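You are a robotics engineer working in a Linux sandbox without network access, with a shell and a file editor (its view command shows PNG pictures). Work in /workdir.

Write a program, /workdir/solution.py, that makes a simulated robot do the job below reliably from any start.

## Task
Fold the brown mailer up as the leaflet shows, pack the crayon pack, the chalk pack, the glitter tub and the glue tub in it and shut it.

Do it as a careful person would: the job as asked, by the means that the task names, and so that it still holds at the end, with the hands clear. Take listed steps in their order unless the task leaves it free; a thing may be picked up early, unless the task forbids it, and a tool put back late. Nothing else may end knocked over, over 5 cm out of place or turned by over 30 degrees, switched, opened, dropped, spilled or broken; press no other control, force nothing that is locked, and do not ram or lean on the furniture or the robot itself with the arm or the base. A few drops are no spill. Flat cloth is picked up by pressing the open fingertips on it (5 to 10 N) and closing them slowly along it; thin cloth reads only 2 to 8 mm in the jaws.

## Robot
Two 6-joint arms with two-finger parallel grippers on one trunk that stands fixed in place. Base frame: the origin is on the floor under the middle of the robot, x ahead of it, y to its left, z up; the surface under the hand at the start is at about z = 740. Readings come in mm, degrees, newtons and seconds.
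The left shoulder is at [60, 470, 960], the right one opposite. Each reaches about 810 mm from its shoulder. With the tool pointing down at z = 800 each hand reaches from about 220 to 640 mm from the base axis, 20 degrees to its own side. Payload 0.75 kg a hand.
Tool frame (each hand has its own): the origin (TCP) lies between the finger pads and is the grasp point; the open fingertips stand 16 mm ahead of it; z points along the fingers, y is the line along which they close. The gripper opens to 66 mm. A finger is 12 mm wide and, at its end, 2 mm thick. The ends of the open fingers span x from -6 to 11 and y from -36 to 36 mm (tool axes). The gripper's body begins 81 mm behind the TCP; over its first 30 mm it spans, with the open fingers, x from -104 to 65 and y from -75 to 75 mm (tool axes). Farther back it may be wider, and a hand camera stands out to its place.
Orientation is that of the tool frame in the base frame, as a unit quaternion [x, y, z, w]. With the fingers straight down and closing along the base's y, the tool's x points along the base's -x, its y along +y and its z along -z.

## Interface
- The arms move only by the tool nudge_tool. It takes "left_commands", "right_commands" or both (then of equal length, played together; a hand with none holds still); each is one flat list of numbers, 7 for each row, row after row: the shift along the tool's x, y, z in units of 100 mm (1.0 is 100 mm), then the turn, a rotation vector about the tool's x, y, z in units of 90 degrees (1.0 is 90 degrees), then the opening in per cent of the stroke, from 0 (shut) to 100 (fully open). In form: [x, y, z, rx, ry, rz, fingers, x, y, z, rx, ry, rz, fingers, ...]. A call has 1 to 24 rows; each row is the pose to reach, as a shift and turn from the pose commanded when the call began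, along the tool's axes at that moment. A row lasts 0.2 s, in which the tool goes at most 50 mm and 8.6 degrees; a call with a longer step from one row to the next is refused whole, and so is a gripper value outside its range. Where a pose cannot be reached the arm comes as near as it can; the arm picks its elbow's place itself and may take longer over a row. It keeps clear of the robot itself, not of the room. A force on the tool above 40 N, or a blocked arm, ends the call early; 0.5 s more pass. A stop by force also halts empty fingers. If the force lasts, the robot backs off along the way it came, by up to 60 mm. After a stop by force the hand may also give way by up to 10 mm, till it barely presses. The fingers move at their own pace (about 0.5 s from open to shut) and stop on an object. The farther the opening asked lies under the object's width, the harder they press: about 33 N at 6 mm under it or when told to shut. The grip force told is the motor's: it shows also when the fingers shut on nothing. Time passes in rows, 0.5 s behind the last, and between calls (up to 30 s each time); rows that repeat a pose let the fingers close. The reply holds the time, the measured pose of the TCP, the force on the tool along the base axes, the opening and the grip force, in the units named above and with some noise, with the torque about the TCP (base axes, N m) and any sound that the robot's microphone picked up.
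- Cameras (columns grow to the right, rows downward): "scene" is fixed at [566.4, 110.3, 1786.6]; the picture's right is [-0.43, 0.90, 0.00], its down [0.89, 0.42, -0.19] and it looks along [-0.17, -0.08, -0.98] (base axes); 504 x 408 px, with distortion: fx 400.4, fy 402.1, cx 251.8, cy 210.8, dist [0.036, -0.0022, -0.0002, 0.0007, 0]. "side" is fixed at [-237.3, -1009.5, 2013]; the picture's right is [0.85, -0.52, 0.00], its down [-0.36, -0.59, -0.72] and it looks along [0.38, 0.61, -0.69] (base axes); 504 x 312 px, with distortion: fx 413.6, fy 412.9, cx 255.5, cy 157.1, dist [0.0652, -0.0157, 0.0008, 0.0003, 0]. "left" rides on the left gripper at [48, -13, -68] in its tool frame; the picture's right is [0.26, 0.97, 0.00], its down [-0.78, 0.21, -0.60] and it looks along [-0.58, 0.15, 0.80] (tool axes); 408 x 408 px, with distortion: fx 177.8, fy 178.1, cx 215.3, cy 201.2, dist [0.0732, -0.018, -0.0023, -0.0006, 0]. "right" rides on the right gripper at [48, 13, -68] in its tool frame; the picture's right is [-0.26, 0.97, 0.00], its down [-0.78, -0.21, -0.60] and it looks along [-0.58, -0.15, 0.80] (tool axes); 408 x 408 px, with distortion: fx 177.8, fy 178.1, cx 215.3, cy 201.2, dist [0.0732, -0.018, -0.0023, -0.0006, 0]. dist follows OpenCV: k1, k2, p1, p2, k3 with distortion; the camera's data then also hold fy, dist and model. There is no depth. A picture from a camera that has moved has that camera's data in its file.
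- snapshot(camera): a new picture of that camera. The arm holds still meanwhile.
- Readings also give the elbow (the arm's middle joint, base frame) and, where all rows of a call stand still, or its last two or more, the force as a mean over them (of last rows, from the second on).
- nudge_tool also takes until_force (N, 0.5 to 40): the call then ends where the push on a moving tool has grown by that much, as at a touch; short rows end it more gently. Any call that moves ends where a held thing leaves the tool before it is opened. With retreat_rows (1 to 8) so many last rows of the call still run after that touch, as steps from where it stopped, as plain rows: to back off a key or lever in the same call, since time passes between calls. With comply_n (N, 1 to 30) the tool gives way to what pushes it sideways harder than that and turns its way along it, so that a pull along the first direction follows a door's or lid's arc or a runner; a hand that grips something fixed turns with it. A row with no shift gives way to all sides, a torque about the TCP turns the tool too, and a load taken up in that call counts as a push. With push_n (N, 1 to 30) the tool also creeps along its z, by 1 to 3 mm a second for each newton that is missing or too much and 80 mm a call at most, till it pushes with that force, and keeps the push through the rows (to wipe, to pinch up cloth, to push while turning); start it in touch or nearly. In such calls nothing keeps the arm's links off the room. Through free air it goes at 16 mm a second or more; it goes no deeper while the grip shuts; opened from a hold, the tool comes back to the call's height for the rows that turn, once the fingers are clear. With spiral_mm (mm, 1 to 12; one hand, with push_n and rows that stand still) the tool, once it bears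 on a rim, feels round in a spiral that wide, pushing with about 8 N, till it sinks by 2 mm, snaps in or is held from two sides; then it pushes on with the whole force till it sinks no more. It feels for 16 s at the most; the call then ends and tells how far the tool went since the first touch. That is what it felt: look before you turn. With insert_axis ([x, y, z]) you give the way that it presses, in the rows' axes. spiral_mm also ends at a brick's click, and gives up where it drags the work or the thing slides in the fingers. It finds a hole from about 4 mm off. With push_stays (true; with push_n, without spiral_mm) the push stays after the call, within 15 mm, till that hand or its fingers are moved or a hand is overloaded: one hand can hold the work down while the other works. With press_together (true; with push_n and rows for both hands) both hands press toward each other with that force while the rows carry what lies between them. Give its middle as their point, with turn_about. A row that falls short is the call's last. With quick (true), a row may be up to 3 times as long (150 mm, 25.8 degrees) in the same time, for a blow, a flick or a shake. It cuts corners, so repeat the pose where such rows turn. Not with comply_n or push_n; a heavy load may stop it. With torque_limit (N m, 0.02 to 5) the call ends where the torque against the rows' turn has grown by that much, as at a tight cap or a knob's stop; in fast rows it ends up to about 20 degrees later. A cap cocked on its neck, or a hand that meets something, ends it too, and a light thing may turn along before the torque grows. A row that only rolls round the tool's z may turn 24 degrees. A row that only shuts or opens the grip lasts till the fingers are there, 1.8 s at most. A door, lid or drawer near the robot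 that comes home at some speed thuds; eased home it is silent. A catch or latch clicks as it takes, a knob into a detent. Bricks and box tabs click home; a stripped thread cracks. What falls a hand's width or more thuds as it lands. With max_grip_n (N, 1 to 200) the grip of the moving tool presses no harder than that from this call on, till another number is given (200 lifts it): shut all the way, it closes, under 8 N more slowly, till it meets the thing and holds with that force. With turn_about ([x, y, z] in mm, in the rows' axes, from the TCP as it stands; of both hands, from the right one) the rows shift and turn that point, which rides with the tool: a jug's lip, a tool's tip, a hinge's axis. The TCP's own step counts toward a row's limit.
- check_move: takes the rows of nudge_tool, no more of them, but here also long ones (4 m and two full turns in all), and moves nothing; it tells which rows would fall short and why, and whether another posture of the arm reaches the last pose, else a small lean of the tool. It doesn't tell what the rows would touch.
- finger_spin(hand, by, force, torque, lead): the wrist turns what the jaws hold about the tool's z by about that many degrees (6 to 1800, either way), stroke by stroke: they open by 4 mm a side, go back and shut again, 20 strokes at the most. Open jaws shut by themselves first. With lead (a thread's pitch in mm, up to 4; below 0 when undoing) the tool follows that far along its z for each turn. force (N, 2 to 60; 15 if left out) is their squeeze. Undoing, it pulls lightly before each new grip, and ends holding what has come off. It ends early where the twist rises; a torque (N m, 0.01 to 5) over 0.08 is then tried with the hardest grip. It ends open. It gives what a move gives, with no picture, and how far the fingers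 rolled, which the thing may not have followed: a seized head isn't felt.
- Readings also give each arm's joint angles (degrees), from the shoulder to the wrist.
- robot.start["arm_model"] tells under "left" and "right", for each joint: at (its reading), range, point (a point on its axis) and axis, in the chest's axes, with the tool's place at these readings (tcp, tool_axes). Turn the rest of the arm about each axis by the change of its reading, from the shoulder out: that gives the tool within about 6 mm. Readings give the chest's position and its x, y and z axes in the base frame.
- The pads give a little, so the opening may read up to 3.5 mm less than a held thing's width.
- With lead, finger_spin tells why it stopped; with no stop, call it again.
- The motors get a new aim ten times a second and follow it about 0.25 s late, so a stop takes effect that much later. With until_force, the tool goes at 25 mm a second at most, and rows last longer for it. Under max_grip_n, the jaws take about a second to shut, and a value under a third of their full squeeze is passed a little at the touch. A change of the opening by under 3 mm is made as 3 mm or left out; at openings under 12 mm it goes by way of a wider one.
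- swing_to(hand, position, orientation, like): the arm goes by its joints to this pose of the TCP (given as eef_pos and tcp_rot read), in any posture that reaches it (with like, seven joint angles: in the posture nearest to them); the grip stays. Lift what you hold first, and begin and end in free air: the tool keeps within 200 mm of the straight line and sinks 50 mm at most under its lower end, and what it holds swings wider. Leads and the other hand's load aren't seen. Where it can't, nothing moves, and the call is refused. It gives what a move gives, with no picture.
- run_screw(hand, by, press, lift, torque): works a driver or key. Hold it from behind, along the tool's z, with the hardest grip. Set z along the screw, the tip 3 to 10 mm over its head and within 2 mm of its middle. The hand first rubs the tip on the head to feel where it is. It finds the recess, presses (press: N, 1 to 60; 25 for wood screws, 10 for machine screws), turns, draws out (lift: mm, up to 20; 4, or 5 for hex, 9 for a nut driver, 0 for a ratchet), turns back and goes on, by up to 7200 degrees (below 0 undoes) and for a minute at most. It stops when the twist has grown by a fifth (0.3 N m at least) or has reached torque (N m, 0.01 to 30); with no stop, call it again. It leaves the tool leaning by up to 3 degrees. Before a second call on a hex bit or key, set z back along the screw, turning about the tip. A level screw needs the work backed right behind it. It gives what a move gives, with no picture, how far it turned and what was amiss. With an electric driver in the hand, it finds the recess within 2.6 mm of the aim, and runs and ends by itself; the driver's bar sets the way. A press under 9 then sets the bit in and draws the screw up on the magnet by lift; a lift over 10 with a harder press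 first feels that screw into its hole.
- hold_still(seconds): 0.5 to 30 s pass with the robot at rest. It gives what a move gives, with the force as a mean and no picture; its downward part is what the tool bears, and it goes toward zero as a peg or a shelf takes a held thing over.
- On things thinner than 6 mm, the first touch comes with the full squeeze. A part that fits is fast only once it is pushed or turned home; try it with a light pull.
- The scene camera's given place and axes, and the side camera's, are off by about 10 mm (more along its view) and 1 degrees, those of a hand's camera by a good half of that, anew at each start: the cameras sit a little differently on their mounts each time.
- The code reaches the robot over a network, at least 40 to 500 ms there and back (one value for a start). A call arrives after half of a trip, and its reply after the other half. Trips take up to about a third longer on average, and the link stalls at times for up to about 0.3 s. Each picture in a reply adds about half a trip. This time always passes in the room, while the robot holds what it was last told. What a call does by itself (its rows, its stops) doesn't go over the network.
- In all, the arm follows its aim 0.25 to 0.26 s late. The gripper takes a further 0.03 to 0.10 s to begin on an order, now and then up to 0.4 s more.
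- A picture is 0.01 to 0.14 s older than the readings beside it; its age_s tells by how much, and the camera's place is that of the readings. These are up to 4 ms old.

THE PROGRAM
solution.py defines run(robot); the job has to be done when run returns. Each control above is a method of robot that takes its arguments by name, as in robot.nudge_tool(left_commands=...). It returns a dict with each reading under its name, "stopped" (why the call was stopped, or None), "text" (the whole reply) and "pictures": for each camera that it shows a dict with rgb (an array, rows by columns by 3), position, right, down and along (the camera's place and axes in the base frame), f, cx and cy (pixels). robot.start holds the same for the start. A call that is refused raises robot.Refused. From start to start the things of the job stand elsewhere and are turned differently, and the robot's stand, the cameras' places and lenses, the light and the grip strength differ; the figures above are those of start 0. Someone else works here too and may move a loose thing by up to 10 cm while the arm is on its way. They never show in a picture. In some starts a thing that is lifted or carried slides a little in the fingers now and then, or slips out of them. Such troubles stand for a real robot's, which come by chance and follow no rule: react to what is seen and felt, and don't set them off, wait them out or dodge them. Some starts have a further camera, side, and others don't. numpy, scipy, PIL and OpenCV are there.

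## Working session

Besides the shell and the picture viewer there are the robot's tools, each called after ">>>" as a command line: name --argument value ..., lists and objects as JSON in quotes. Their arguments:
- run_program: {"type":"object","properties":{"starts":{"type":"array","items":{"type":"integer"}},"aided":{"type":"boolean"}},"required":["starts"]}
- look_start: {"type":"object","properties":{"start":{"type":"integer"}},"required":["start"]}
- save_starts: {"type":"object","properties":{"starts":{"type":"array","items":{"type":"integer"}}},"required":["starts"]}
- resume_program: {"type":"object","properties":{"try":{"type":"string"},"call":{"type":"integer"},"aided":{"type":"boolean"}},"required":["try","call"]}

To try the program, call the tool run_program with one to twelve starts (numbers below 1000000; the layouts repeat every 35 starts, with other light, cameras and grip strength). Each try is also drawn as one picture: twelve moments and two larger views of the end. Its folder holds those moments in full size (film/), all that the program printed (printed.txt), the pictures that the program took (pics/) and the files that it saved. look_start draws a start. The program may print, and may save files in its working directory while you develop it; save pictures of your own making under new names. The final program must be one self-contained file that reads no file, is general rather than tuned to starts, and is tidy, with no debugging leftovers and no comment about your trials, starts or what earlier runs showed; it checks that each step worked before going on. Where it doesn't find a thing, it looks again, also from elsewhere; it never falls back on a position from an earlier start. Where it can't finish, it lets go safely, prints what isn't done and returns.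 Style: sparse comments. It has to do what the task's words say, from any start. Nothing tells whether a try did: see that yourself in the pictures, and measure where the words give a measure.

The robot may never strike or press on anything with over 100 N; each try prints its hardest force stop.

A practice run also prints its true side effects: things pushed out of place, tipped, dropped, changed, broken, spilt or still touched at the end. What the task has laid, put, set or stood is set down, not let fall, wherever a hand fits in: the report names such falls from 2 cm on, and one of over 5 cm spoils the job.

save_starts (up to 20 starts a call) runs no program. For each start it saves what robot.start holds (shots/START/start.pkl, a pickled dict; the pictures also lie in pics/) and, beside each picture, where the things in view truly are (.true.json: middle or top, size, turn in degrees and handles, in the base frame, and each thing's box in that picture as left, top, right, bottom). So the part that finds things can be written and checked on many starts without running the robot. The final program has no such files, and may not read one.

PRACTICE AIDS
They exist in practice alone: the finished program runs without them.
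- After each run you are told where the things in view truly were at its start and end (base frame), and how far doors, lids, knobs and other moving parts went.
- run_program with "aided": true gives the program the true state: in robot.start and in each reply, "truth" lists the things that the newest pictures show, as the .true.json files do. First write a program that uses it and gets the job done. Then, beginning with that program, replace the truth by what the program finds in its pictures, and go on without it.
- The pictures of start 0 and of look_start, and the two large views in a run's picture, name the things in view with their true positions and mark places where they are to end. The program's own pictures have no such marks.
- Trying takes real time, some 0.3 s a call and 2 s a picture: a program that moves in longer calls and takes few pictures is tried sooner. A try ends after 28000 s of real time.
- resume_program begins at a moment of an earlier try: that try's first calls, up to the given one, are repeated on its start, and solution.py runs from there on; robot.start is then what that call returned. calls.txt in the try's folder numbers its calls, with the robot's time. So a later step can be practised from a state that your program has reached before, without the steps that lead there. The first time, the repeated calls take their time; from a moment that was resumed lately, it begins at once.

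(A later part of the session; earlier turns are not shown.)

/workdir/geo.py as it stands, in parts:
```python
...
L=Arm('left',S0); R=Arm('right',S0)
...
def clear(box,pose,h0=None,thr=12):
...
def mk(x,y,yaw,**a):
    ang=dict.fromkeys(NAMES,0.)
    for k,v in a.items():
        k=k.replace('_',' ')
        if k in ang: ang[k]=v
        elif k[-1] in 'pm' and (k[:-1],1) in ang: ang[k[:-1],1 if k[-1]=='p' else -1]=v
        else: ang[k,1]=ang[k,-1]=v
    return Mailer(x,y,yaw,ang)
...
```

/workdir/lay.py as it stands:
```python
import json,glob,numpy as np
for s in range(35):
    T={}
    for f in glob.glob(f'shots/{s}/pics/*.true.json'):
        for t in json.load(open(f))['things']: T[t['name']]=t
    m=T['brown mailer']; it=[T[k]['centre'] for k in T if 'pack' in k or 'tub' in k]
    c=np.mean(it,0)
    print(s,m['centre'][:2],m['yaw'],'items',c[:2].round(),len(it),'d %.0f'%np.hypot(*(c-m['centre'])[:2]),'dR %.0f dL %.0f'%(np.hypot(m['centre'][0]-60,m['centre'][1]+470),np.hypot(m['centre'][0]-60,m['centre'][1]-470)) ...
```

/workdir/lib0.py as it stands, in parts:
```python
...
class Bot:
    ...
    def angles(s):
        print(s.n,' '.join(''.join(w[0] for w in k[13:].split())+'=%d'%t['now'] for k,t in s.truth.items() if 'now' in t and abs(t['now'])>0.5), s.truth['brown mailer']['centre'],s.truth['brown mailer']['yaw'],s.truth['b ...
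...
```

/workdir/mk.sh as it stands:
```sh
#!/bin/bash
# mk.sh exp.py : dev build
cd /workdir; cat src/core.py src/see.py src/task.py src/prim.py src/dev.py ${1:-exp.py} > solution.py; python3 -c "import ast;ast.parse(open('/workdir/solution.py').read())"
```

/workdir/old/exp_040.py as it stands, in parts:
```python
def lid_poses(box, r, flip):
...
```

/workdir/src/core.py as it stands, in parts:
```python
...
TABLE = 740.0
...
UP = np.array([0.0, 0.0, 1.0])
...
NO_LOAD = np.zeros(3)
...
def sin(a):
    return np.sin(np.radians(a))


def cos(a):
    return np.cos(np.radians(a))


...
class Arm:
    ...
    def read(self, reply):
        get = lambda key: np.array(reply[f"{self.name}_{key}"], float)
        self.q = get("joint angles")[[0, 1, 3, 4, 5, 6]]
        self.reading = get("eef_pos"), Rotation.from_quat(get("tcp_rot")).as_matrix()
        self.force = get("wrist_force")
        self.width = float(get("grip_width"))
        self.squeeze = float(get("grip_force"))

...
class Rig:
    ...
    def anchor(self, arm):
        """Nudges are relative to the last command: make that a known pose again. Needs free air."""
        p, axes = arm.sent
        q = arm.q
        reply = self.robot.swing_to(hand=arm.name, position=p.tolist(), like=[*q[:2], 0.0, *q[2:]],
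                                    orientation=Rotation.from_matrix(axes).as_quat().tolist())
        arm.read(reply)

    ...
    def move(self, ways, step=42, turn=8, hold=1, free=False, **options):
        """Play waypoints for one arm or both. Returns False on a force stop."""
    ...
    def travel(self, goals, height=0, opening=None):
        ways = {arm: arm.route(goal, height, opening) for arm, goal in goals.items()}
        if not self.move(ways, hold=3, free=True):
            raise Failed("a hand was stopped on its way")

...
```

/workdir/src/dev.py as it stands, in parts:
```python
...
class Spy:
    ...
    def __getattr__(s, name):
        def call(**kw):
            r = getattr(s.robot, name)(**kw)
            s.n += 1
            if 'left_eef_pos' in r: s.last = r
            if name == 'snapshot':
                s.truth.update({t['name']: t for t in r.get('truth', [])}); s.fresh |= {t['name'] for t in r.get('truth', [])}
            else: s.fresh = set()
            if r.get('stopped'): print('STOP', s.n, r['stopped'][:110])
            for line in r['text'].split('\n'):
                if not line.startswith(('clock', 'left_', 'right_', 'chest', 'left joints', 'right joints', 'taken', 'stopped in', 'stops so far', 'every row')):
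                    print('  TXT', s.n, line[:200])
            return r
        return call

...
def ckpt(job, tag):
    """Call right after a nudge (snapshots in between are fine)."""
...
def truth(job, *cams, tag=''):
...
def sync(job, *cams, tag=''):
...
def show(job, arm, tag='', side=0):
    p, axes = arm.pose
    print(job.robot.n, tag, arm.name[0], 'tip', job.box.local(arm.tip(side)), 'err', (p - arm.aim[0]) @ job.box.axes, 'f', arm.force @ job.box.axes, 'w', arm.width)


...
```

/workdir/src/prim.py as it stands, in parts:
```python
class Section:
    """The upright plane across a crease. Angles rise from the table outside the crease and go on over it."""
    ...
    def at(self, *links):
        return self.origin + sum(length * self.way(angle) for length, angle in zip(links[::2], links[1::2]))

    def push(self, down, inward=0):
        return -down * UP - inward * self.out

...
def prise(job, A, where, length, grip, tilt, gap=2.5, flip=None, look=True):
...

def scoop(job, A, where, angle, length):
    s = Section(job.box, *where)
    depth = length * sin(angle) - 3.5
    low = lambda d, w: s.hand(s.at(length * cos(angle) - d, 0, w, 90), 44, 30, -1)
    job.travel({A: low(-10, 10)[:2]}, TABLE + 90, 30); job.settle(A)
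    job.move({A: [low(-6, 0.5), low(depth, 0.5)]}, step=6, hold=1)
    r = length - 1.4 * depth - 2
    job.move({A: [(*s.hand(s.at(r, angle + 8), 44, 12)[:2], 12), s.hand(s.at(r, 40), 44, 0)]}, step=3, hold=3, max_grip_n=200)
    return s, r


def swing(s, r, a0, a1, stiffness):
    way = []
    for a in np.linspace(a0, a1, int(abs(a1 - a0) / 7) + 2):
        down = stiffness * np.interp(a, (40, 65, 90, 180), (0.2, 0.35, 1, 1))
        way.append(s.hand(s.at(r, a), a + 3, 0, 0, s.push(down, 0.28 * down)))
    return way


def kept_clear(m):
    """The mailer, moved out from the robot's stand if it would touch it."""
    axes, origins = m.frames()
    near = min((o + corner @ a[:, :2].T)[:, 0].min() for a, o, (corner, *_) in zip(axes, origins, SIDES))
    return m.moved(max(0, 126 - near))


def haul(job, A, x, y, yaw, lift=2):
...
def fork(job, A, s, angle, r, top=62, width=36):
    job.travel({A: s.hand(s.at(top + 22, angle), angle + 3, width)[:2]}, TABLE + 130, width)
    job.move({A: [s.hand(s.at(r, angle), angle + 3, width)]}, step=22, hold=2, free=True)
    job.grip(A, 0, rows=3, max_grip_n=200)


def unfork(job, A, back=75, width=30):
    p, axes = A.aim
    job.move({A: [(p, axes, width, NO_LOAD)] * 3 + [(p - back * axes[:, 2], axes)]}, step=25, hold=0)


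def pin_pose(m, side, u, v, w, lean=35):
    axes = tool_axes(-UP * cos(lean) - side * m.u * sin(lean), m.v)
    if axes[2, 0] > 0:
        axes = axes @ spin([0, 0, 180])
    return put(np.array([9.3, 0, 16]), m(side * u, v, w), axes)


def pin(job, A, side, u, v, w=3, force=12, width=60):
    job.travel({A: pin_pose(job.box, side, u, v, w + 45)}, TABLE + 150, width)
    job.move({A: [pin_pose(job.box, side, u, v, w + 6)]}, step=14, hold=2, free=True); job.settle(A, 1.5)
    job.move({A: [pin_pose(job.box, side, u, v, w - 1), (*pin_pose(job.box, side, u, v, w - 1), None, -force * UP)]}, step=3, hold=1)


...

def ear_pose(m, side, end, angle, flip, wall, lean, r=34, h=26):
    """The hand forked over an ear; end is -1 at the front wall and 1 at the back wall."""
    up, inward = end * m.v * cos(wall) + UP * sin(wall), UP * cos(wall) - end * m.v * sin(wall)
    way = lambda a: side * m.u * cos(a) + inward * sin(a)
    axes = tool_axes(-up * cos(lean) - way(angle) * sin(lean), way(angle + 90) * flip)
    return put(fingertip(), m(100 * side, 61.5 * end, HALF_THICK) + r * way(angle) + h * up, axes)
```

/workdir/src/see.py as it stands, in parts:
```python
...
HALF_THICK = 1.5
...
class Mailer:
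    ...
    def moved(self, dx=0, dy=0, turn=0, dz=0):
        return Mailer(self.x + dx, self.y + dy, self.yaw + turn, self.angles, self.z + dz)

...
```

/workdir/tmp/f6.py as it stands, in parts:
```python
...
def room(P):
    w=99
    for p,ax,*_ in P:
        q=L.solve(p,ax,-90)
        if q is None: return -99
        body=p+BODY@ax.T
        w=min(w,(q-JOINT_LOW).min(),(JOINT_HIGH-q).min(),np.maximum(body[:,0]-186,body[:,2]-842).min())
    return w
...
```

```bash
cd /workdir && python3 - <<'E'
s=open('src/prim.py').read()
s=s[:s.index('def ear_pose')]
s+='''def ear_way(m, side, end, flip, most=140, r=38, h=25):
    """The shut fingers' way in behind an ear and round its crease; end is -1 at the front wall and 1 at the back."""
    s, wall = Section(m, side * 103.3, 0, (side, 0), flip), m.angles["front" if end < 0 else "back"]
    up, inward = end * m.v * cos(wall) + UP * sin(wall), UP * cos(wall) - end * m.v * sin(wall)
    way = lambda a: side * m.u * cos(a) + inward * sin(a)
    spot = lambda a, off=6.5: m(100 * side, 61.5 * end, HALF_THICK) + r * way(a) + h * up - off * way(a + 90)
    hand = lambda point, a: s.hand(point, np.interp(a, (0, 60, 140), (38, 42, 42)), 0)
    behind = spot(0, 26)
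    return ([hand(behind + 50 * s.way(38), 0), hand(behind, 0)], [hand(spot(a), a) for a in np.linspace(0, most, 12)],
            [hand(spot(a), a) for a in np.linspace(most - 15, 75, 4)] + [hand(spot(75) + 60 * s.way(42), 75)])


def roll_spot(s, outer, inner, r, off=0):
    return s.at(63, outer, 6.8, outer + inner / 2, r, outer + inner, off, outer + inner - 90)


def raise_way(s, r):
    pose = lambda a, b: s.hand(roll_spot(s, a, b, r), a + b + 3, 0)
    return ([pose(a, np.interp(a, (0, 95), (130, 47))) for a in np.linspace(0, 95, 12)],
            [pose(a, np.interp(a, (52, 95), (62, 47))) for a in np.linspace(88, 52, 5)])


def straddle_way(s):
    hand = lambda point, width: s.hand(point, 90, width, 1)
    start = roll_spot(s, 50, 62, 38, 16)
    over = [hand(roll_spot(s, a, b, 38, 3.5), 60) for a, b in ((50, 62), (60, 65), (70, 68), (80, 72), (90, 78))]
    down = [hand(s.at(-d, 0, w, 90), width) for d, w, width in ((43, 66, 56), (42, 50, 50), (41, 27, 46))]
    shut = [hand(s.at(-d, 0, 25, 90), d + 3) for d in (36, 30, 24, 18, 12)]
    return [hand(start + 45 * UP, 60), hand(start, 60)], over, down, shut
'''
open('src/prim.py','w').write(s)
E
./mk.sh && cat > t1.py <<'E'
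exec(open('geo.py').read())
def lists(m,side,flip,lean,v):
    s3=Section(m,side*173.1,0,(side,0),flip); s1=Section(m,side*103.3,0,(side,0),flip); sl=Section(m,side*103.3,v,(side,0),flip,lean)
    s3l=Section(m,side*173.1,v,(side,0),flip,lean)
    return dict(prise=[s3.hand(s3.at(-4.3,0,1.5,90),88+t,55,1) for t in (0,20,42)], fe=sum(ear_way(m,side,-1,flip),[]), be=sum(ear_way(m,side,1,flip),[]),
      scoop=[s3.hand(s3.at(66,0,1,90),44,30,-1)], sw=swing(s3l,36,42,130,3), ra=sum(raise_way(sl,36),[]), st=sum(straddle_way(sl),[]))
for side,yaws in ((-1,range(-135,-44,15)),(1,range(45,136,15))):
  for flip in (1,-1):
    m=mk(320,250,yaws[3],front=72,back=72,lid=7,tuck=7)
    s=Section(m,side*103.3,0,(side,0),flip); back=(s.hand(s.at(0,0),90)[1][:,0]@m.v)<0
    lean,v=(-25,-20) if back else (0,-10)
    print('side',side,'flip',flip,'D405 back' if back else 'D405 front', list(yaws))
    for k in lists(m,side,flip,lean,v):
        r=[[L.room(lists(mk(x,y,yaw,front=72,back=72),side,flip,lean,v)[k]) for yaw in yaws] for x,y in ((320,250),(380,250),(360,150))]
        print('  %5s'%k,' | '.join(' '.join('%3d'%v if v>=0 else '  .' for v in q) for q in r), sorted({c for p in lists(m,side,flip,lean,v)[k][::2] for c in clear(m,p,None,5).split(', ') if c})[:6])
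E
python3 t1.py
```

```text
side -1 flip 1 D405 front [-135, -120, -105, -90, -75, -60, -45]
  prise   .   7   5   .   .   .   . |   .   .   5   .   6  11   . |   .   3   .   9  12   8   . []
     fe  25  32   .   .   .   .   . |  18  26  33   .   .   .   . |  20  29  13   .   .   .   . []
     be   5  16  24  30   .   .   . |   .   4  16  25  32   5   . |   .   8  19  28  24   .   . ['cam/wing- 0', 'cam/wing- 1']
  scoop  11  22  30   4   .   .   . |   .  13  24  33   .   .   . |   2  18  29  37   .   .   . []
     sw   .   .   .   .   .   .   . |   .   .   .   .   .   .   . |   .   .   .   .   .   .   . []
     ra   8  20  12   0   0   0   0 |   0  13  25  30  24  18  15 |   8  20  24  18  11   6   4 []
     st  10   .   .   1  21  18  18 |  14   .   .   .  17  26  25 |   0   .   .  17  31  31  21 []
side -1 flip -1 D405 back [-135, -120, -105, -90, -75, -60, -45]
  prise  27  28  24  18  11   .   . |  27  33  31  25  18  12   . |  26  29  30  24  18   6   . ['d405/lid 0', 'd405/wing- 0']
     fe  24  31  30   .   .   .   . |  17  26  33  32   .   .   . |  20  28  35  16   .   .   . []
     be   3  15  23  30  28   2   . |   .   2  15  24  31  23   2 |   .   6  18  27  32  16   . []
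  scoop  10  21  29  37   .   .   . |   .  12  23  32  37   .   . |   0  17  28  37  25   .   . []
     sw   .   .   .   .   .   .   . |   .   .   .   .   3   .   . |   3   2   .   .   .   .   . ['rail/front 0']
     ra  10  20  13   9   .   .   . |   7  18  30  38  33  26  18 |  19  30  33  28  22   9   2 ['rail/front 0']
     st   5   .   1   9   .   .   . |   9   .   .   6  15  21  13 |   4   0   6  16  21   4   . []
side 1 flip 1 D405 back [45, 60, 75, 90, 105, 120, 135]
  prise   .   7   5   .   .   .   . |   .   .   5   .   6  11   . |   .   3   .   9  12   8   . ['d405/lid 0', 'd405/wing+ 0']
     fe   5  16  24  30   .   .   . |   .   4  16  25  32   5   . |   .   8  19  28  24   .   . []
     be  25  32   .   .   .   .   . |  18  26  33   .   .   .   . |  20  29  13   .   .   .   . []
  scoop  11  22  30   4   .   .   . |   .  13  24  33   .   .   . |   2  18  29  37   .   .   . []
     sw   .   .   .   .   .   .   . |   .   .   .   .   .   .   . |   .   .   .   .   .   .   . ['rail/front 0']
     ra   0   9  18  16  15  16  19 |   .   3  13   9   6   7  10 |   .   7   .   .   .   .   6 ['rail/front 0']
     st   2   .   .   .   5  15  25 |   6   .   .   .   5  15  26 |   .   .   .   7  17  29  39 []
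side 1 flip -1 D405 front [45, 60, 75, 90, 105, 120, 135]
  prise  27  28  24  18  11   .   . |  27  33  31  25  18  12   . |  26  29  30  24  18   6   . []
     fe   3  15  23  30  28   2   . |   .   2  15  24  31  23   2 |   .   6  18  27  32  16   . []
     be  24  31  30   .   .   .   . |  17  26  33  32   .   .   . |  20  28  35  16   .   .   . ['cam/wing+ 0', 'cam/wing+ 1']
  scoop  10  21  29  37   .   .   . |   .  12  23  32  37   .   . |   0  17  28  37  25   .   . []
     sw  15  25  31  26   5   .   . |   1  16  26  32  24   .   . |   6  20  27  27  18   .   . []
     ra  38  38  35  32  27  23  20 |  33  33  30  27  22  17  14 |  27  24  20  16   9   5   4 []
     st  34  32  29  27  24  22   8 |  36  38  35  32  30  28  26 |  32  36  39  36  33  31  31 []
```

```bash
cd /workdir && python3 - <<'E'
s=open('src/prim.py').read()
s=s.replace("np.interp(a, (0, 95), (130, 47))","np.interp(a, (0, 30, 95), (115, 103, 47))")
open('src/prim.py','w').write(s)
E
./mk.sh && cat > t1.py <<'E'
exec(open('geo.py').read()); exec(open('old/exp_040.py').read())
def sec(m,u,flip,lean,v): return Section(m,-u,v,(-1,0),flip,lean)
def fk(m,lean,v):
    s3=sec(m,173.1,-1,lean,v); return [s3.hand(s3.at(66,0,1,90),44,30,-1)]+swing(s3,36,42,115,3)+sum(raise_way(sec(m,103.3,-1,lean,v),36),[])
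T=dict(lid=lambda m:sum(lid_poses(m,36,Section(m,0,244.3,(0,1)).flip),[]), fe=lambda m:sum(ear_way(m,-1,-1,-1),[]), be=lambda m:sum(ear_way(m,-1,1,-1),[]),
  fk10=lambda m:fk(m,-10,-35), fk0=lambda m:fk(m,0,-40), stB=lambda m:sum(straddle_way(sec(m,103.3,-1,-25,-25)),[]), stF=lambda m:sum(straddle_way(sec(m,103.3,1,0,-15)),[]),stF2=lambda m:sum(straddle_way(sec(m,103.3,1,-8,-30)),[]))
yaws=range(-115,-64,10); print(list(yaws))
for k,f in T.items():
    r=[[L.room(f(mk(x,y,yaw,front=72,back=72))) for yaw in yaws] for x,y in ((320,250),(335,230),(335,280),(335,190))]
    m=mk(320,250,-90,front=72,back=72,lid=7,tuck=7)
    print('  %5s'%k,' | '.join(' '.join('%3d'%v if v>=0 else '  .' for v in q) for q in r), sorted({c for p in f(m)[::2] for c in clear(m,p,None,9).split(', ') if c})[:6] if k!='lid' else '')
E
python3 t1.py
```

```text
[-115, -105, -95, -85, -75, -65]
    lid   .   .   8   8   8   8 |   .   .   .   6   8   8 |   .   1   7   8   8   8 |   .   .   .   .   8   8 
     fe  33  30   .   .   .   . |  32  36   8   .   .   . |  31  35   8   .   .   . |  33  36   8   .   .   . ['d405/wing- 7', 'd405/wing- 8']
     be  17  23  27  32  28  11 |  15  21  26  31  30  18 |  15  20  25  30  32  22 |  15  21  27  31  28  16 ['d405/wing- 8']
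   fk10  14  13  11   .   .   . |  16  15  12   4   .   . |  14  14  12   4   .   . |  18  16  12   4   .   . []
    fk0  27  26  24   2   .   . |  26  28  25  17   .   . |  24  27  25  17   .   . |  27  29  25  17   .   . ['d405/lid 1', 'd405/lid 2', 'd405/lid 3', 'd405/lid 4', 'd405/lid 5', 'd405/lid 9']
    stB   .   1   6   .   .   . |   .   1   7   9   .   . |   .   .   4   9   .   . |   .   3  10   9   .   . []
    stF   .   .   .   7  21  18 |   .   .   .  11  24  23 |   .   .   .   0  12  21 |   .   .   6  19  26  26 []
   stF2   .   .   .   4  16  22 |   .   .   .   8  19  27 |   .   .   .   .   9  21 |   .   .   4  15  27  30 []
```

```bash
cd /workdir && cat >> src/prim.py <<'E'


def lid_way(box, r, flip):
    s = Section(box, 0, 61.5, (0, 1), flip)
    pose = lambda a, h, n=0: s.hand(s.at(183, a, r, h, -1.5 if n else 0, 90), h + 3, 0, 0, s.push(n))
    up = [pose(a, np.interp(a, (0, 60, 98), (80, 84, 96))) for a in range(7, 92, 7)] + [pose(98, 96, 8)]
    over = [pose(a, np.interp(a, (98, 152), (96, 138)), np.interp(a, (98, 120, 150), (8, 5, 3))) for a in range(104, 153, 6)]
    back = [pose(a, np.interp(a, (80, 152), (90, 138))) for a in range(144, 79, -8)]
    return up, over, back
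E
python3 - <<'E'
s=open('/workdir/src/prim.py').read()
s=s.replace("def ear_way(m, side, end, flip, most=140, r=38, h=25):","def ear_way(m, side, end, flip, swivel=0, most=140, r=38, h=25):")
s=s.replace("""    s, wall = Section(m, side * 103.3, 0, (side, 0), flip), m""","""    s, wall = Section(m, side * 103.3, 0, (side * cos(swivel), sin(swivel)), flip), m""")
open('/workdir/src/prim.py','w').write(s)
E
cat > exp.py <<'E'
def experiment(job, tag):
    L, R = job.arms
    job.anchor(L); job.anchor(R)
    if tag == 'at S1':
        haul(job, L, 335, 235, -88, lift=3)
        s = Section(job.box, 0, 244.3, (0, 1), job.flip)
        job.move({L: swing(s, job.r, 76, 45, 0)}, hold=0); unfork(job, L, 50)
        sync(job, 'left', 'scene', tag='let go')
        prise(job, L, (-173.1, 0, (-1, 0)), 59.2, 11, 42, flip=-1)
        sync(job, 'left', 'scene', tag='prised')
        s = Section(job.box, 0, 244.3, (0, 1), job.flip)
        fork(job, L, s, 44, 36, top=54, width=30); job.r = 36
        job.move({L: swing(s, job.r, 46, 80, 2)}, hold=0)
        pin(job, R, 1, 150, -8)
        up, over, back = lid_way(job.box, job.r, job.flip)
        job.move({L: up}, step=25, hold=0)
        job.move({R: [(*R.aim, None, NO_LOAD), (R.aim[0] + 15 * UP, R.aim[1]), (R.aim[0] + 15 * UP - 130 * R.aim[1][:, 2], R.aim[1])]}, step=30, hold=0)
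        job.move({L: over + back}, step=28, hold=0)
        unfork(job, L, 45)
        sync(job, 'left', 'scene', tag='set'); ckpt(job, 'back up')
    pin(job, R, 1, 150, -8)
    for end in (-1, 1):
        room, sw = max((min(L.room(sum(ear_way(job.box, -1, end, -1, sw), [])), 15) - abs(sw) / 10, sw) for sw in (0, 10, 20, -10))
        into, fold, out = ear_way(job.box, -1, end, -1, sw); print('ear', room, sw)
        if end < 0: job.move({L: [(L.aim[0] + [0, 200, 0], L.aim[1])]}, hold=0)
        job.travel({L: into[0][:2]}, TABLE + 130, 0)
        job.move({L: into[1:]}, step=20, hold=2, free=True); show(job, L, 'behind'); truth(job, 'left', 'scene')
        job.move({L: fold[:6]}, step=12, hold=1); truth(job, 'left', 'scene')
        job.move({L: fold[6:]}, step=12, hold=2); show(job, L); truth(job, 'left', 'scene')
        job.move({L: out}, step=20, hold=1)
        sync(job, 'left', 'scene', tag='set')
    ckpt(job, 'ears')
E
./mk.sh
```

```text
(no output)
```

>>> resume_program --try "040_start27" --call 130 --aided true

```text
start 27: the program ran to its end; ended at 249 s after 3 calls; force stops 0; side effects: kit box flap is still touched; picture: runs/041_start27/film.png
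truly, at the start (base frame, mm): brown mailer middle [369.0, 146.0, 741.0], turned -89.0 degrees; crayon pack middle [561.0, -310.0, 753.0], turned -171.0 degrees; brown mailer inside top [373.0, 146.0, 743.0], turned -89.0 degrees; chalk pack middle [481.0, -317.0, 753.0], turned -176.0 degrees; glitter tub middle [551.0, -210.0, 756.0], turned -174.0 degrees; glue tub middle [472.0, -218.0, 756.0], turned -174.0 degrees; brown mailer right outer wall middle [371.0, 11.0, 741.0], turned to 0.0 degrees (shut 90.0, open 0.0); brown mailer right wall top middle [372.0, -23.0, 741.0], turned to 0.0 degrees (shut 90.0, open 0.0); brown mailer right front ear middle [280.0, 17.0, 741.0], turned to -0.0 degrees (shut 90.0, open 0.0); brown mailer right inner wall middle [373.0, -58.0, 741.0], turned to 0.0 degrees (shut 90.0, open 0.0); brown mailer right back ear middle [463.0, 21.0, 741.0], turned to 0.0 degrees (shut 90.0, open 0.0); brown mailer front wall middle [276.0, 145.0, 741.0], turned to 0.0 degrees (shut 90.0, open 0.0); brown mailer back wall middle [462.0, 148.0, 741.0], turned to -0.0 degrees (shut 90.0, open 0.0); brown mailer right lid wing middle [556.0, 34.0, 741.0], turned to 0.0 degrees (shut 90.0, open 0.0); brown mailer lid middle [553.0, 150.0, 741.0], turned to -0.0 degrees (shut 90.0, open 0.0); brown mailer left outer wall middle [366.0, 281.0, 741.0], turned to 0.0 degrees (shut 90.0, open 0.0)
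truly, at the end (base frame, mm): brown mailer middle [331.0, 236.0, 742.0], turned -89.0 degrees; crayon pack middle [561.0, -310.0, 753.0], turned -171.0 degrees; brown mailer inside top [335.0, 236.0, 743.0], turned -89.0 degrees; chalk pack middle [481.0, -317.0, 753.0], turned -176.0 degrees; glitter tub middle [551.0, -210.0, 756.0], turned -174.0 degrees; glue tub middle [472.0, -218.0, 756.0], turned -174.0 degrees; brown mailer tuck flap middle [579.0, 241.0, 769.0], turned to 81.2 degrees (shut 90.0, open 0.0); brown mailer lid middle [515.0, 240.0, 741.0], turned to 0.0 degrees (shut 90.0, open 0.0); brown mailer right lid wing middle [519.0, 124.0, 742.0], turned to 0.6 degrees (shut 90.0, open 0.0); brown mailer left lid wing middle [514.0, 355.0, 742.0], turned to 0.3 degrees (shut 90.0, open 0.0); brown mailer back wall middle [424.0, 238.0, 742.0], turned to -0.0 degrees (shut 90.0, open 0.0); brown mailer right back ear middle [425.0, 111.0, 742.0], turned to 0.6 degrees (shut 90.0, open 0.0); brown mailer left back ear middle [420.0, 365.0, 742.0], turned to 0.4 degrees (shut 90.0, open 0.0); leaflet middle [848.0, 173.0, 873.0], turned -74.0 degrees; brown mailer right outer wall middle [334.0, 101.0, 742.0], turned to 0.0 degrees (shut 90.0, open 0.0); brown mailer left outer wall middle [328.0, 371.0, 742.0], turned to 0.0 degrees (shut 90.0, open 0.0)
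truly, parts that move: brown mailer right outer wall turns from 90 (shut) to 0 (open) degrees: 0 at the start, 0 to 0.4 on the way, 0 at the end; brown mailer right wall top turns from 90 (shut) to 0 (open) degrees: 0 at the start, 0 to 0.1 on the way, 0.1 at the end; brown mailer right front ear turns from 90 (shut) to 0 (open) degrees: -0 at the start, -0 to -0 on the way, -0 at the end; brown mailer right inner wall turns from 90 (shut) to 0 (open) degrees: 0 at the start, 0 to 0 on the way, 0 at the end; brown mailer right back ear turns from 90 (shut) to 0 (open) degrees: 0 at the start, 0 to 0.7 on the way, 0.6 at the end; brown mailer front wall turns from 90 (shut) to 0 (open) degrees: 0 at the start, 0 to 0 on the way, 0 at the end; brown mailer back wall turns from 90 (shut) to 0 (open) degrees: -0 at the start, -0.1 to -0 on the way, -0 at the end; brown mailer right lid wing turns from 90 (shut) to 0 (open) degrees: 0 at the start, 0 to 0.6 on the way, 0.6 at the end
resumed at S1 gap 0.7
ost recent call last):
  File "solution.py", line 1054, in run
    experiment(job, tag)
    ~~~~~~~~~~^^^^^^^^^^
  File "solution.py", line 1064, in experiment
    job.move({L: swing(s, job.r, 76, 45, 0)}, hold=0); unfork(job, L, 50)
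    ~~~~~~~~^^^^^^^^^^^^^^^^^^^^^^^^^^^^^^^^^^^^^^^^^
  File "solution.py", line 1043, in logged_move
    ok = _move(job, ways, **kw)
  File "solution.py", line 279, in move
    orders = {arm: self.within_limits(arm, rows[arm]) for arm in rows}
                   ~~~~~~~~~~~~~~~~~~^^^^^^^^^^^^^^^^
  File "solution.py", line 302, in within_limits
    for row, (p, axes, opening, drag) in zip(rows, arm.commands(rows)):
                                                   ~~~~~~~~~~~~^^^^^^
  File "solution.py", line 188, in commands
    raise Failed(f"the {self.name} hand cannot reach {np.round(p)}")
<run_path>.Failed: the left hand cannot reach [591. 240. 792.]
```

```bash
cd /workdir && python3 - <<'E'
s=open('exp.py').read()
s=s.replace("swing(s, job.r, 76, 45, 0)}","swing(s, job.r, 84, 125, 5) + swing(s, job.r, 118, 68, 0)}").replace("fork(job, L, s, 44, 36,","fork(job, L, s, 67, 36,").replace("swing(s, job.r, 46, 80, 2)","swing(s, job.r, 70, 80, 2)")
open('exp.py','w').write(s)
E
./mk.sh; cat > t1.py <<'E'
exec(open('geo.py').read())
m=mk(333,238,-88.7); s=Section(m,0,244.3,(0,1))
print(L.room(swing(s,36,68,125,0)), L.room([s.hand(s.at(76,67),70)]), L.room([s.hand(s.at(86,68),71)]), [L.room(p) for p in lid_way(m,36,s.flip)])
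E
python3 t1.py
```

```text
-1 -1 -1 [np.float64(5.473624085816311), np.float64(8.872167468148746), np.float64(31.704382687301006)]
```

```bash
cd /workdir && python3 - <<'E'
s=open('exp.py').read()
s=s.replace("swing(s, job.r, 118, 68, 0)}","swing(s, job.r, 118, 80, 0)}").replace("unfork(job, L, 50)","unfork(job, L, 40, 40)").replace("fork(job, L, s, 67, 36, top=54, width=30)","fork(job, L, s, 80, 36, top=44, width=50)").replace("        job.move({L: swing(s, job.r, 70, 80, 2)}, hold=0)\n","")
s=s.replace("335, 235, -88","326, 240, -88")
open('exp.py','w').write(s)
E
./mk.sh; cat > t1.py <<'E'
exec(open('geo.py').read())
m=mk(326,240,-88); s=Section(m,0,244.3,(0,1))
print(L.room(swing(s,36,80,125,0)), L.room([s.hand(s.at(76,80),83)]), [L.room(p) for p in lid_way(m,36,s.flip)])
E
python3 t1.py
```

```text
6.537945142696586 5.762213813103244 [np.float64(9.242493079862655), np.float64(8.872167468148746), np.float64(31.927177930431384)]
```

>>> resume_program --try "040_start27" --call 130 --aided true

```text
start 27: the program ran to its end; ended at 358 s after 66 calls; force stops 0; side effects: kit box right side is still touched; picture: runs/042_start27/film.png
truly, at the start (base frame, mm): brown mailer middle [369.0, 146.0, 741.0], turned -89.0 degrees; crayon pack middle [561.0, -310.0, 753.0], turned -171.0 degrees; brown mailer inside top [373.0, 146.0, 743.0], turned -89.0 degrees; chalk pack middle [481.0, -317.0, 753.0], turned -176.0 degrees; glitter tub middle [551.0, -210.0, 756.0], turned -174.0 degrees; glue tub middle [472.0, -218.0, 756.0], turned -174.0 degrees; brown mailer right outer wall middle [371.0, 11.0, 741.0], turned to 0.0 degrees (shut 90.0, open 0.0); brown mailer right wall top middle [372.0, -23.0, 741.0], turned to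 0.0 degrees (shut 90.0, open 0.0); brown mailer right front ear middle [280.0, 17.0, 741.0], turned to -0.0 degrees (shut 90.0, open 0.0); brown mailer right inner wall middle [373.0, -58.0, 741.0], turned to 0.0 degrees (shut 90.0, open 0.0); brown mailer right back ear middle [463.0, 21.0, 741.0], turned to 0.0 degrees (shut 90.0, open 0.0); brown mailer front wall middle [276.0, 145.0, 741.0], turned to 0.0 degrees (shut 90.0, open 0.0); brown mailer back wall middle [462.0, 148.0, 741.0], turned to -0.0 degrees (shut 90.0, open 0.0); brown mailer right lid wing middle [556.0, 34.0, 741.0], turned to 0.0 degrees (shut 90.0, open 0.0); brown mailer lid middle [553.0, 150.0, 741.0], turned to -0.0 degrees (shut 90.0, open 0.0); brown mailer left outer wall middle [366.0, 281.0, 741.0], turned to 0.0 degrees (shut 90.0, open 0.0)
truly, at the end (base frame, mm): brown mailer middle [373.0, 222.0, 745.0], turned -102.0 degrees; crayon pack middle [561.0, -310.0, 753.0], turned -171.0 degrees; brown mailer inside top [377.0, 221.0, 747.0], turned -102.0 degrees; chalk pack middle [481.0, -317.0, 753.0], turned -176.0 degrees; glitter tub middle [551.0, -210.0, 756.0], turned -174.0 degrees; glue tub middle [472.0, -218.0, 756.0], turned -174.0 degrees; brown mailer right outer wall middle [346.0, 90.0, 741.0], turned to 2.0 degrees (shut 90.0, open 0.0); brown mailer right wall top middle [339.0, 56.0, 741.0], turned to 0.4 degrees (shut 90.0, open 0.0); brown mailer right inner wall middle [332.0, 22.0, 742.0], turned to 0.1 degrees (shut 90.0, open 0.0); brown mailer right front ear middle [279.0, 110.0, 770.0], turned to -1.4 degrees (shut 90.0, open 0.0); brown mailer left back ear middle [452.0, 314.0, 789.0], turned to 73.0 degrees (shut 90.0, open 0.0); brown mailer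 right back ear middle [426.0, 80.0, 765.0], turned to -0.7 degrees (shut 90.0, open 0.0); brown mailer left inner wall middle [414.0, 420.0, 761.0], turned to 16.3 degrees (shut 90.0, open 0.0); brown mailer left wall top middle [408.0, 388.0, 751.0], turned to -0.0 degrees (shut 90.0, open 0.0); brown mailer left outer wall middle [401.0, 354.0, 750.0], turned to -0.0 degrees (shut 90.0, open 0.0); brown mailer left lid wing middle [524.0, 305.0, 851.0], turned to 0.3 degrees (shut 90.0, open 0.0)
truly, parts that move: brown mailer right outer wall turns from 90 (shut) to 0 (open) degrees: 0 at the start, 0 to 2 on the way, 2 at the end; brown mailer right wall top turns from 90 (shut) to 0 (open) degrees: 0 at the start, 0 to 0.4 on the way, 0.4 at the end; brown mailer right front ear turns from 90 (shut) to 0 (open) degrees: -0 at the start, -1.8 to -0 on the way, -1.4 at the end; brown mailer right inner wall turns from 90 (shut) to 0 (open) degrees: 0 at the start, 0 to 0.1 on the way, 0.1 at the end; brown mailer right back ear turns from 90 (shut) to 0 (open) degrees: 0 at the start, -1.4 to 0.6 on the way, -0.7 at the end; brown mailer front wall turns from 90 (shut) to 0 (open) degrees: 0 at the start, 0 to 102.9 on the way, 80.8 at the end; brown mailer back wall turns from 90 (shut) to 0 (open) degrees: -0 at the start, -0 to 92.9 on the way, 53.7 at the end; brown mailer right lid wing turns from 90 (shut) to 0 (open) degrees: 0 at the start, 0 to 0.6 on the way, 0.5 at the end
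resumed at S1 gap 0.7
137 let go rbe=1 rlw=1 tf=61 | [326.0, 240.0, 742.0] -89.0 0
(array([-2.4,  2.8, -0.1, -1.7,  0.4,  0.2,  0. ]), 75)
142 closed 4.1 l tip [-169.    -2.6    2.8] err [ 1.7 -2.5 -0.1] f [-3.2 -6.5 35.2] w 62.1
143 tilt l tip [-167.9   -2.     4.3] err [ 1.6 -2.1  0.6] f [-9.1 -7.6 33.3] w 60.1
144  fw=70 liw=43 lfe=-1 tf=61 | [328.0, 239.0, 742.0] -88.0 0
147 prised fw=70 liw=16 lfe=-1 tf=61 | [329.0, 239.0, 742.0] -88.0 0
161 set rfe=-1 rbe=-1 bw=64 l=5 tf=15 | [320.0, 240.0, 741.0] -87.0 0
CKPT back up call 162 t 315
ear -14.556215840945924 20
171 behind l tip [-146.5  -93.2   19.2] err [-8.6  1.   2.8] f [-21.1  -4.5  14.4] w 0.0
173  row=1 rfe=-1 rbe=-1 fw=61 liw=16 lfe=-16 | [329.0, 233.0, 743.0] -88.0 1
176  rfe=-2 rbe=-1 fw=103 liw=16 lfe=-71 | [368.0, 223.0, 741.0] -99.0 0
177  l tip [-67.8 -41.5  37.2] err [7.3 0.6 2.3] f [-0.4  1.9  3.2] w 0.0
179  row=1 rfe=-1 rbe=-1 fw=99 bw=61 lfe=-124 | [374.0, 221.0, 743.0] -102.0 1
182 set row=1 rfe=-1 rbe=-1 liw=16 lfe=-66 | [375.0, 221.0, 743.0] -102.0 1
ear 15.0 0
184 behind l tip [-136.7   96.5   14.1] err [1.3 0.7 1.5] f [-1.   2.   3.8] w 0.0
186  row=1 rfe=-1 rbe=-1 liw=16 lbe=-1 | [374.0, 222.0, 743.0] -102.0 1
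189  row=2 rfe=-1 rbe=-1 liw=16 lbe=46 | [373.0, 222.0, 745.0] -102.0 2
190  l tip [-76.5  47.1  37.4] err [-1.4  0.8  0.5] f [-0.8 -8.   4.1] w 0.0
192  row=2 rfe=-1 rbe=-1 bw=54 lbe=139 | [373.0, 222.0, 745.0] -102.0 2
195 set row=2 rfe=-1 rbe=-1 liw=16 lbe=73 | [373.0, 222.0, 745.0] -102.0 2
CKPT ears call 196 t 358
```

```bash
cd /workdir && cat mont.py && ls runs/042_start27/pics | tail -30 && python3 - <<'E'
from PIL import Image
import glob
fs=sorted(glob.glob('runs/042_start27/pics/*.png'))
fs=[f for f in fs if int(f.split('/')[-1][:3])>0]
print([f.split('/')[-1] for f in fs])
E
```

```text
import sys,glob,cv2,numpy as np,os
# mont.py run first last [scale] [cols] [camfilter]
a=sys.argv; run=sorted(glob.glob('runs/*'))[-1] if a[1]=='-' else glob.glob(f'runs/{a[1]}*')[0]
lo,hi=int(a[2]),int(a[3]); sc=float(a[4]) if len(a)>4 else 1; cols=int(a[5]) if len(a)>5 else 4; flt=a[6].split(',') if len(a)>6 else None
ims=[]
for f in sorted(glob.glob(run+'/pics/*.png'),key=lambda f:int(os.path.basename(f).split('_')[0])):
    b=os.path.basename(f); n=int(b.split('_')[0])
    if lo<=n<=hi and (not flt or b[:-4].split('_')[1] in flt):
        i=cv2.imread(f); i=(255*(i/255.)**0.75).astype(np.uint8)
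        c=np.zeros((408,504 if not flt or 'scene' in flt or 'side' in flt else 408,3),np.uint8); c[:i.shape[0],:i.shape[1]]=i
        c=cv2.resize(c,None,fx=sc,fy=sc,interpolation=cv2.INTER_CUBIC); cv2.putText(c,b[:-4],(3,16),0,0.55,(0,255,255),2); ims.append(c)
while len(ims)%cols: ims.append(ims[0]*0)
cv2.imwrite('tmp/a.png',np.vstack([np.hstack(ims[i:i+cols]) for i in range(0,len(ims),cols)]))
217_scene.json
217_scene.png
219_left.json
219_left.png
220_scene.json
220_scene.png
222_left.json
222_left.png
223_scene.json
223_scene.png
225_left.json
225_left.png
226_scene.json
226_scene.png
229_left.json
229_left.png
230_scene.json
230_scene.png
232_left.json
232_left.png
233_scene.json
233_scene.png
235_left.json
235_left.png
236_scene.json
236_scene.png
238_left.json
238_left.png
239_scene.json
239_scene.png
['176_left.png', '177_scene.png', '179_left.png', '185_left.png', '187_left.png', '188_scene.png', '203_left.png', '204_scene.png', '216_left.png', '217_scene.png', '219_left.png', '220_scene.png', '222_left.png', '223_scene.png', '225_left.png', '226_scene.png', '229_left.png', '230_scene.png', '232_left.png', '233_scene.png', '235_left.png', '236_scene.png', '238_left.png', '239_scene.png']
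```

View /workdir/runs/042_start27/film.png

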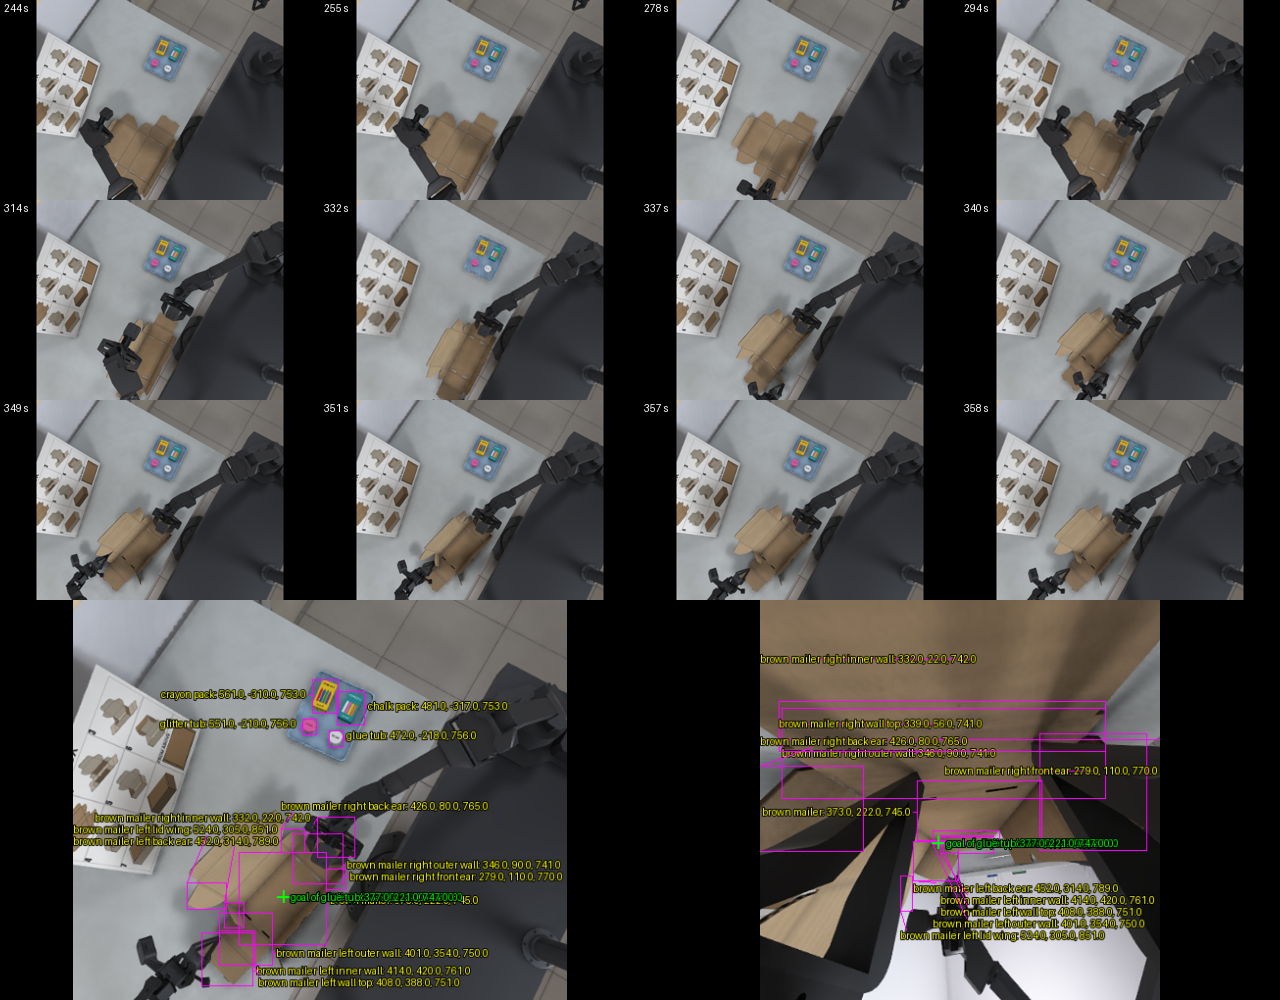

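```bash
cd /workdir
cat >> src/prim.py <<'E'


def places_between(b, x, y, yaw):
    n = int(abs(yaw - b.yaw) / 8) + 3
    return [kept_clear(b.moved((x - b.x) * t, (y - b.y) * t, (yaw - b.yaw) * t)) for t in np.arange(n + 1) / n]


def tow(job, A, x, y, yaw, r=36):
    """Move the mailer by its front wall."""
    b, wall = job.box, job.box.angles["front"]
    section = lambda m, flip, lean: Section(m, 0, -61.5, (0, -1), flip, lean)
    held = lambda s: s.hand(s.at(r, 88), 89)
    def merit(flip, lean):
        s = section(b, flip, lean)
        return min(20, A.room([s.hand(s.at(84, wall), 85)] + [held(section(m, flip, lean)) for m in places_between(b, x, y, yaw)])) - abs(lean) / 10
    room, flip, lean = max((merit(flip, lean), flip, lean) for flip in (1, -1) for lean in (0, 15, -15, 30, -30))
    print('tow', room, flip, lean)
    s = section(b, flip, lean)
    job.travel({A: s.hand(s.at(88, wall), 85, 50)[:2]}, TABLE + 150, 50)
    job.move({A: [s.hand(s.at(r + 2, wall), 85, 50)]}, step=22, hold=1, free=True)
    job.move({A: [(*held(s)[:2], 0)]}, step=4, hold=3, max_grip_n=200)
    haul(job, A, x, y, yaw)
    unfork(job, A, 60, 44)
E
./mk.sh; cat > t1.py <<'E'
exec(open('geo.py').read())
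def sec(m,u,flip,lean,v): return Section(m,-u,v,(-1,0),flip,lean)
def fk(m,lean,v):
    s3=sec(m,173.1,-1,lean,v); return [s3.hand(s3.at(66,0,1,90),44,30,-1)]+swing(s3,36,42,115,3)+sum(raise_way(sec(m,103.3,-1,lean,v),36),[])
def pr(m,v=0):
    s3=sec(m,173.1,1,0,v); return [s3.hand(s3.at(-4.3,0,w,90),88+t,55,1) for t,w in ((0,70),(0,1.5),(20,1.5),(42,1.5))]
T=dict(pr=pr, fe=lambda m:sum(ear_way(m,-1,-1,-1),[]), be=lambda m:sum(ear_way(m,-1,1,-1),[]),
  fk10=lambda m:fk(m,-10,-35), stB=lambda m:sum(straddle_way(sec(m,103.3,-1,-25,-25)),[]), stF=lambda m:sum(straddle_way(sec(m,103.3,1,0,-15)),[]))
yaws=range(-100,-49,10); print(list(yaws)); P=((400,230),(430,230),(400,300),(430,300))
for k,f in T.items():
    r=[[L.room(f(mk(x,y,yaw,front=72,back=72))) for yaw in yaws] for x,y in P]
    print('  %5s'%k,' | '.join(' '.join('%3d'%v if v>=0 else '  .' for v in q) for q in r))
for u in (150,190):
    r=[[R.room([pin_pose(mk(x,y,yaw),1,u,-8,w) for w in (3,48)]) for yaw in yaws] for x,y in P]
    print('  %5s'%u,' | '.join(' '.join('%3d'%v if v>=0 else '  .' for v in q) for q in r))
E
python3 t1.py; python3 lay.py | head -40
```

```text
[-100, -90, -80, -70, -60, -50]
     pr   .   .   5  16  12  11 |   .   .   4  17  17  12 |   7   .   .   2  12  10 |   7   .   .   3  16  12
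     fe  34  35  10   .   .   . |  31  35  29   .   .   . |  32  35  10   .   .   . |  29  34  34   .   .   .
     be  16  22  27  32  25  14 |  11  18  25  30  31  20 |  14  20  26  30  31  19 |   9  16  22  28  32  25
   fk10  19  15  10   .   .   . |  22  18  13   7   .   . |  18  16  13   .   .   . |  20  19  15  10   .   .
    stB   1   7  14  20  26  29 |   2   7  13  20  26  32 |   .   1   7  13  18  19 |   .   0   6  13  19  24
    stF   .   2  14  28  28  28 |   .   1  13  26  31  31 |   .   .   1  13  26  25 |   .   .   1  13  26  28
    150  15  11   3   .   .   . |  12   6   .   .   .   . |   1   .   .   .   .   . |   .   .   .   .   .   .
    190  15  17   9   .   .   . |  18  13   4   .   .   . |  11   5   .   .   .   . |   7   .   .   .   .   .
0 [378.0, 123.0] -67.0 items [ 429. -238.] 4 d 364 dR 673 dL 471 [] 1
1 [294.0, 220.0] -62.0 items [ 434. -202.] 4 d 445 dR 729 dL 342 ['goods tray'] 1
2 [355.0, 142.0] -74.0 items [ 362. -249.] 4 d 391 dR 679 dL 441 ['goods tray'] 1
3 [391.0, 211.0] -72.0 items [ 468. -191.] 4 d 410 dR 757 dL 420 ['goods tray'] 1
4 [337.0, 275.0] -126.0 items [ 373. -164.] 4 d 441 dR 795 dL 339 ['goods tray'] 1
5 [356.0, 182.0] -81.0 items [ 477. -202.] 4 d 402 dR 716 dL 413 [] 1
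6 [333.0, 185.0] -99.0 items [ 429. -265.] 4 d 460 dR 710 dL 395 ['goods tray'] 1
7 [277.0, 274.0] -114.0 items [ 436. -211.] 4 d 510 dR 775 dL 292 ['goods tray'] 1
8 [274.0, 266.0] -103.0 items [ 419. -244.] 4 d 530 dR 766 dL 296 ['goods tray'] 1
9 [344.0, 161.0] -79.0 items [ 444. -330.] 4 d 501 dR 692 dL 420 ['goods tray'] 1
10 [368.0, 163.0] -66.0 items [ 387. -227.] 4 d 390 dR 704 dL 435 ['goods tray'] 1
11 [356.0, 166.0] -122.0 items [ 402. -196.] 4 d 365 dR 702 dL 424 ['goods tray'] 1
12 [314.0, 208.0] -123.0 items [ 390. -205.] 4 d 420 dR 724 dL 365 ['goods tray'] 1
13 [335.0, 274.0] -110.0 items [ 414. -166.] 4 d 447 dR 793 dL 338 ['goods tray'] 1
14 [325.0, 285.0] -119.0 items [403. -74.] 4 d 367 dR 800 dL 323 ['goods tray'] 1
15 [364.0, 224.0] -80.0 items [ 358. -178.] 4 d 402 dR 758 dL 391 ['goods tray'] 1
16 [397.0, 229.0] -85.0 items [ 492. -294.] 4 d 531 dR 776 dL 414 ['goods tray'] 1
17 [316.0, 326.0] -83.0 items [425. -65.] 4 d 406 dR 836 dL 294 ['goods tray'] 1
18 [313.0, 92.0] -65.0 items [ 382. -258.] 4 d 357 dR 616 dL 455 ['goods tray'] 1
19 [290.0, 219.0] -70.0 items [ 343. -189.] 4 d 411 dR 726 dL 340 ['goods tray'] 1
20 [344.0, 191.0] -101.0 items [ 490. -228.] 4 d 444 dR 719 dL 398 ['goods tray'] 1
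21 [274.0, 177.0] -88.0 items [ 350. -230.] 4 d 415 dR 681 dL 363 ['goods tray'] 1
22 [280.0, 172.0] -105.0 items [ 376. -299.] 4 d 480 dR 679 dL 370 ['goods tray'] 1
23 [362.0, 224.0] -64.0 items [ 414. -131.] 4 d 359 dR 757 dL 390 ['goods tray'] 1
24 [271.0, 293.0] -60.0 items [ 328. -206.] 4 d 502 dR 792 dL 275 ['goods tray'] 1
25 [368.0, 217.0] -60.0 items [ 533. -301.] 4 d 543 dR 753 dL 399 ['goods tray'] 1
26 [401.0, 285.0] -60.0 items [349. -98.] 4 d 387 dR 828 dL 388 ['goods tray'] 1
27 [369.0, 146.0] -89.0 items [ 516. -264.] 4 d 435 dR 689 dL 448 [] 1
28 [299.0, 178.0] -120.0 items [ 394. -302.] 4 d 489 dR 691 dL 377 ['goods tray'] 1
29 [269.0, 27.0] -110.0 items [ 382. -301.] 4 d 347 dR 539 dL 490 [] 1
30 [339.0, 220.0] -111.0 items [ 395. -244.] 4 d 467 dR 744 dL 375 ['goods tray'] 1
31 [300.0, 162.0] -91.0 items [ 380. -170.] 4 d 342 dR 676 dL 390 [] 1
32 [420.0, 266.0] -73.0 items [ 496. -142.] 4 d 415 dR 819 dL 414 ['goods tray'] 1
33 [349.0, 378.0] -96.0 items [458. -56.] 4 d 448 dR 896 dL 303 ['goods tray'] 1
34 [304.0, 197.0] -112.0 items [ 352. -303.] 4 d 502 dR 710 dL 366 ['goods tray'] 1
```

```bash
cd /workdir && cat > exp.py <<'E'
def experiment(job, tag):
    L, R = job.arms
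    job.anchor(L); job.anchor(R)
    if tag == 'back up':
        tow(job, L, 410, 225, -83)
        sync(job, 'left', 'scene', tag='towed')
        pin(job, R, 1, 185, 0, force=14); show(job, R, 'pin')
        for end in (1, -1):
            into, fold, out = ear_way(job.box, -1, end, -1); print('ear', L.room(into + fold + out))
            job.travel({L: into[0][:2]}, TABLE + 130, 0)
            job.move({L: into[1:]}, step=20, hold=2, free=True); truth(job, 'left', 'scene')
            job.move({L: fold}, step=12, hold=1); show(job, L); truth(job, 'left', 'scene')
            job.move({L: out}, step=20, hold=1)
            sync(job, 'left', 'scene', tag='set')
        ckpt(job, 'ears')
    s3 = Section(job.box, -173.1, -35, (-1, 0), -1, -10); s1 = Section(job.box, -103.3, -35, (-1, 0), -1, -10)
    r = scoop(job, L, s3, job.box.angles['inner', -1], 59.2); truth(job, 'left', tag='r %.0f' % r)
    job.move({L: swing(s3, r, 42, 115, 2)}, hold=1); truth(job, 'left', 'scene')
    up, ease = raise_way(s1, r)
    for part in (up[:4], up[4:8], up[8:]):
        job.move({L: part}, step=14, hold=1); show(job, L); truth(job, 'left', 'scene')
    job.move({L: ease}, step=14, hold=0); unfork(job, L, 45, 30)
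    sync(job, 'left', 'scene', tag='set'); ckpt(job, 'raised')
E
python3 - <<'E'
s=open('/workdir/src/prim.py').read()
s=s.replace("""def scoop(job, A, where, angle, length):
    s = Section(job.box, *where)
""","""def scoop(job, A, s, angle, length):
""").replace("    return s, r\n","    return r\n")
open('/workdir/src/prim.py','w').write(s)
E
./mk.sh
```

```text
(no output)
```

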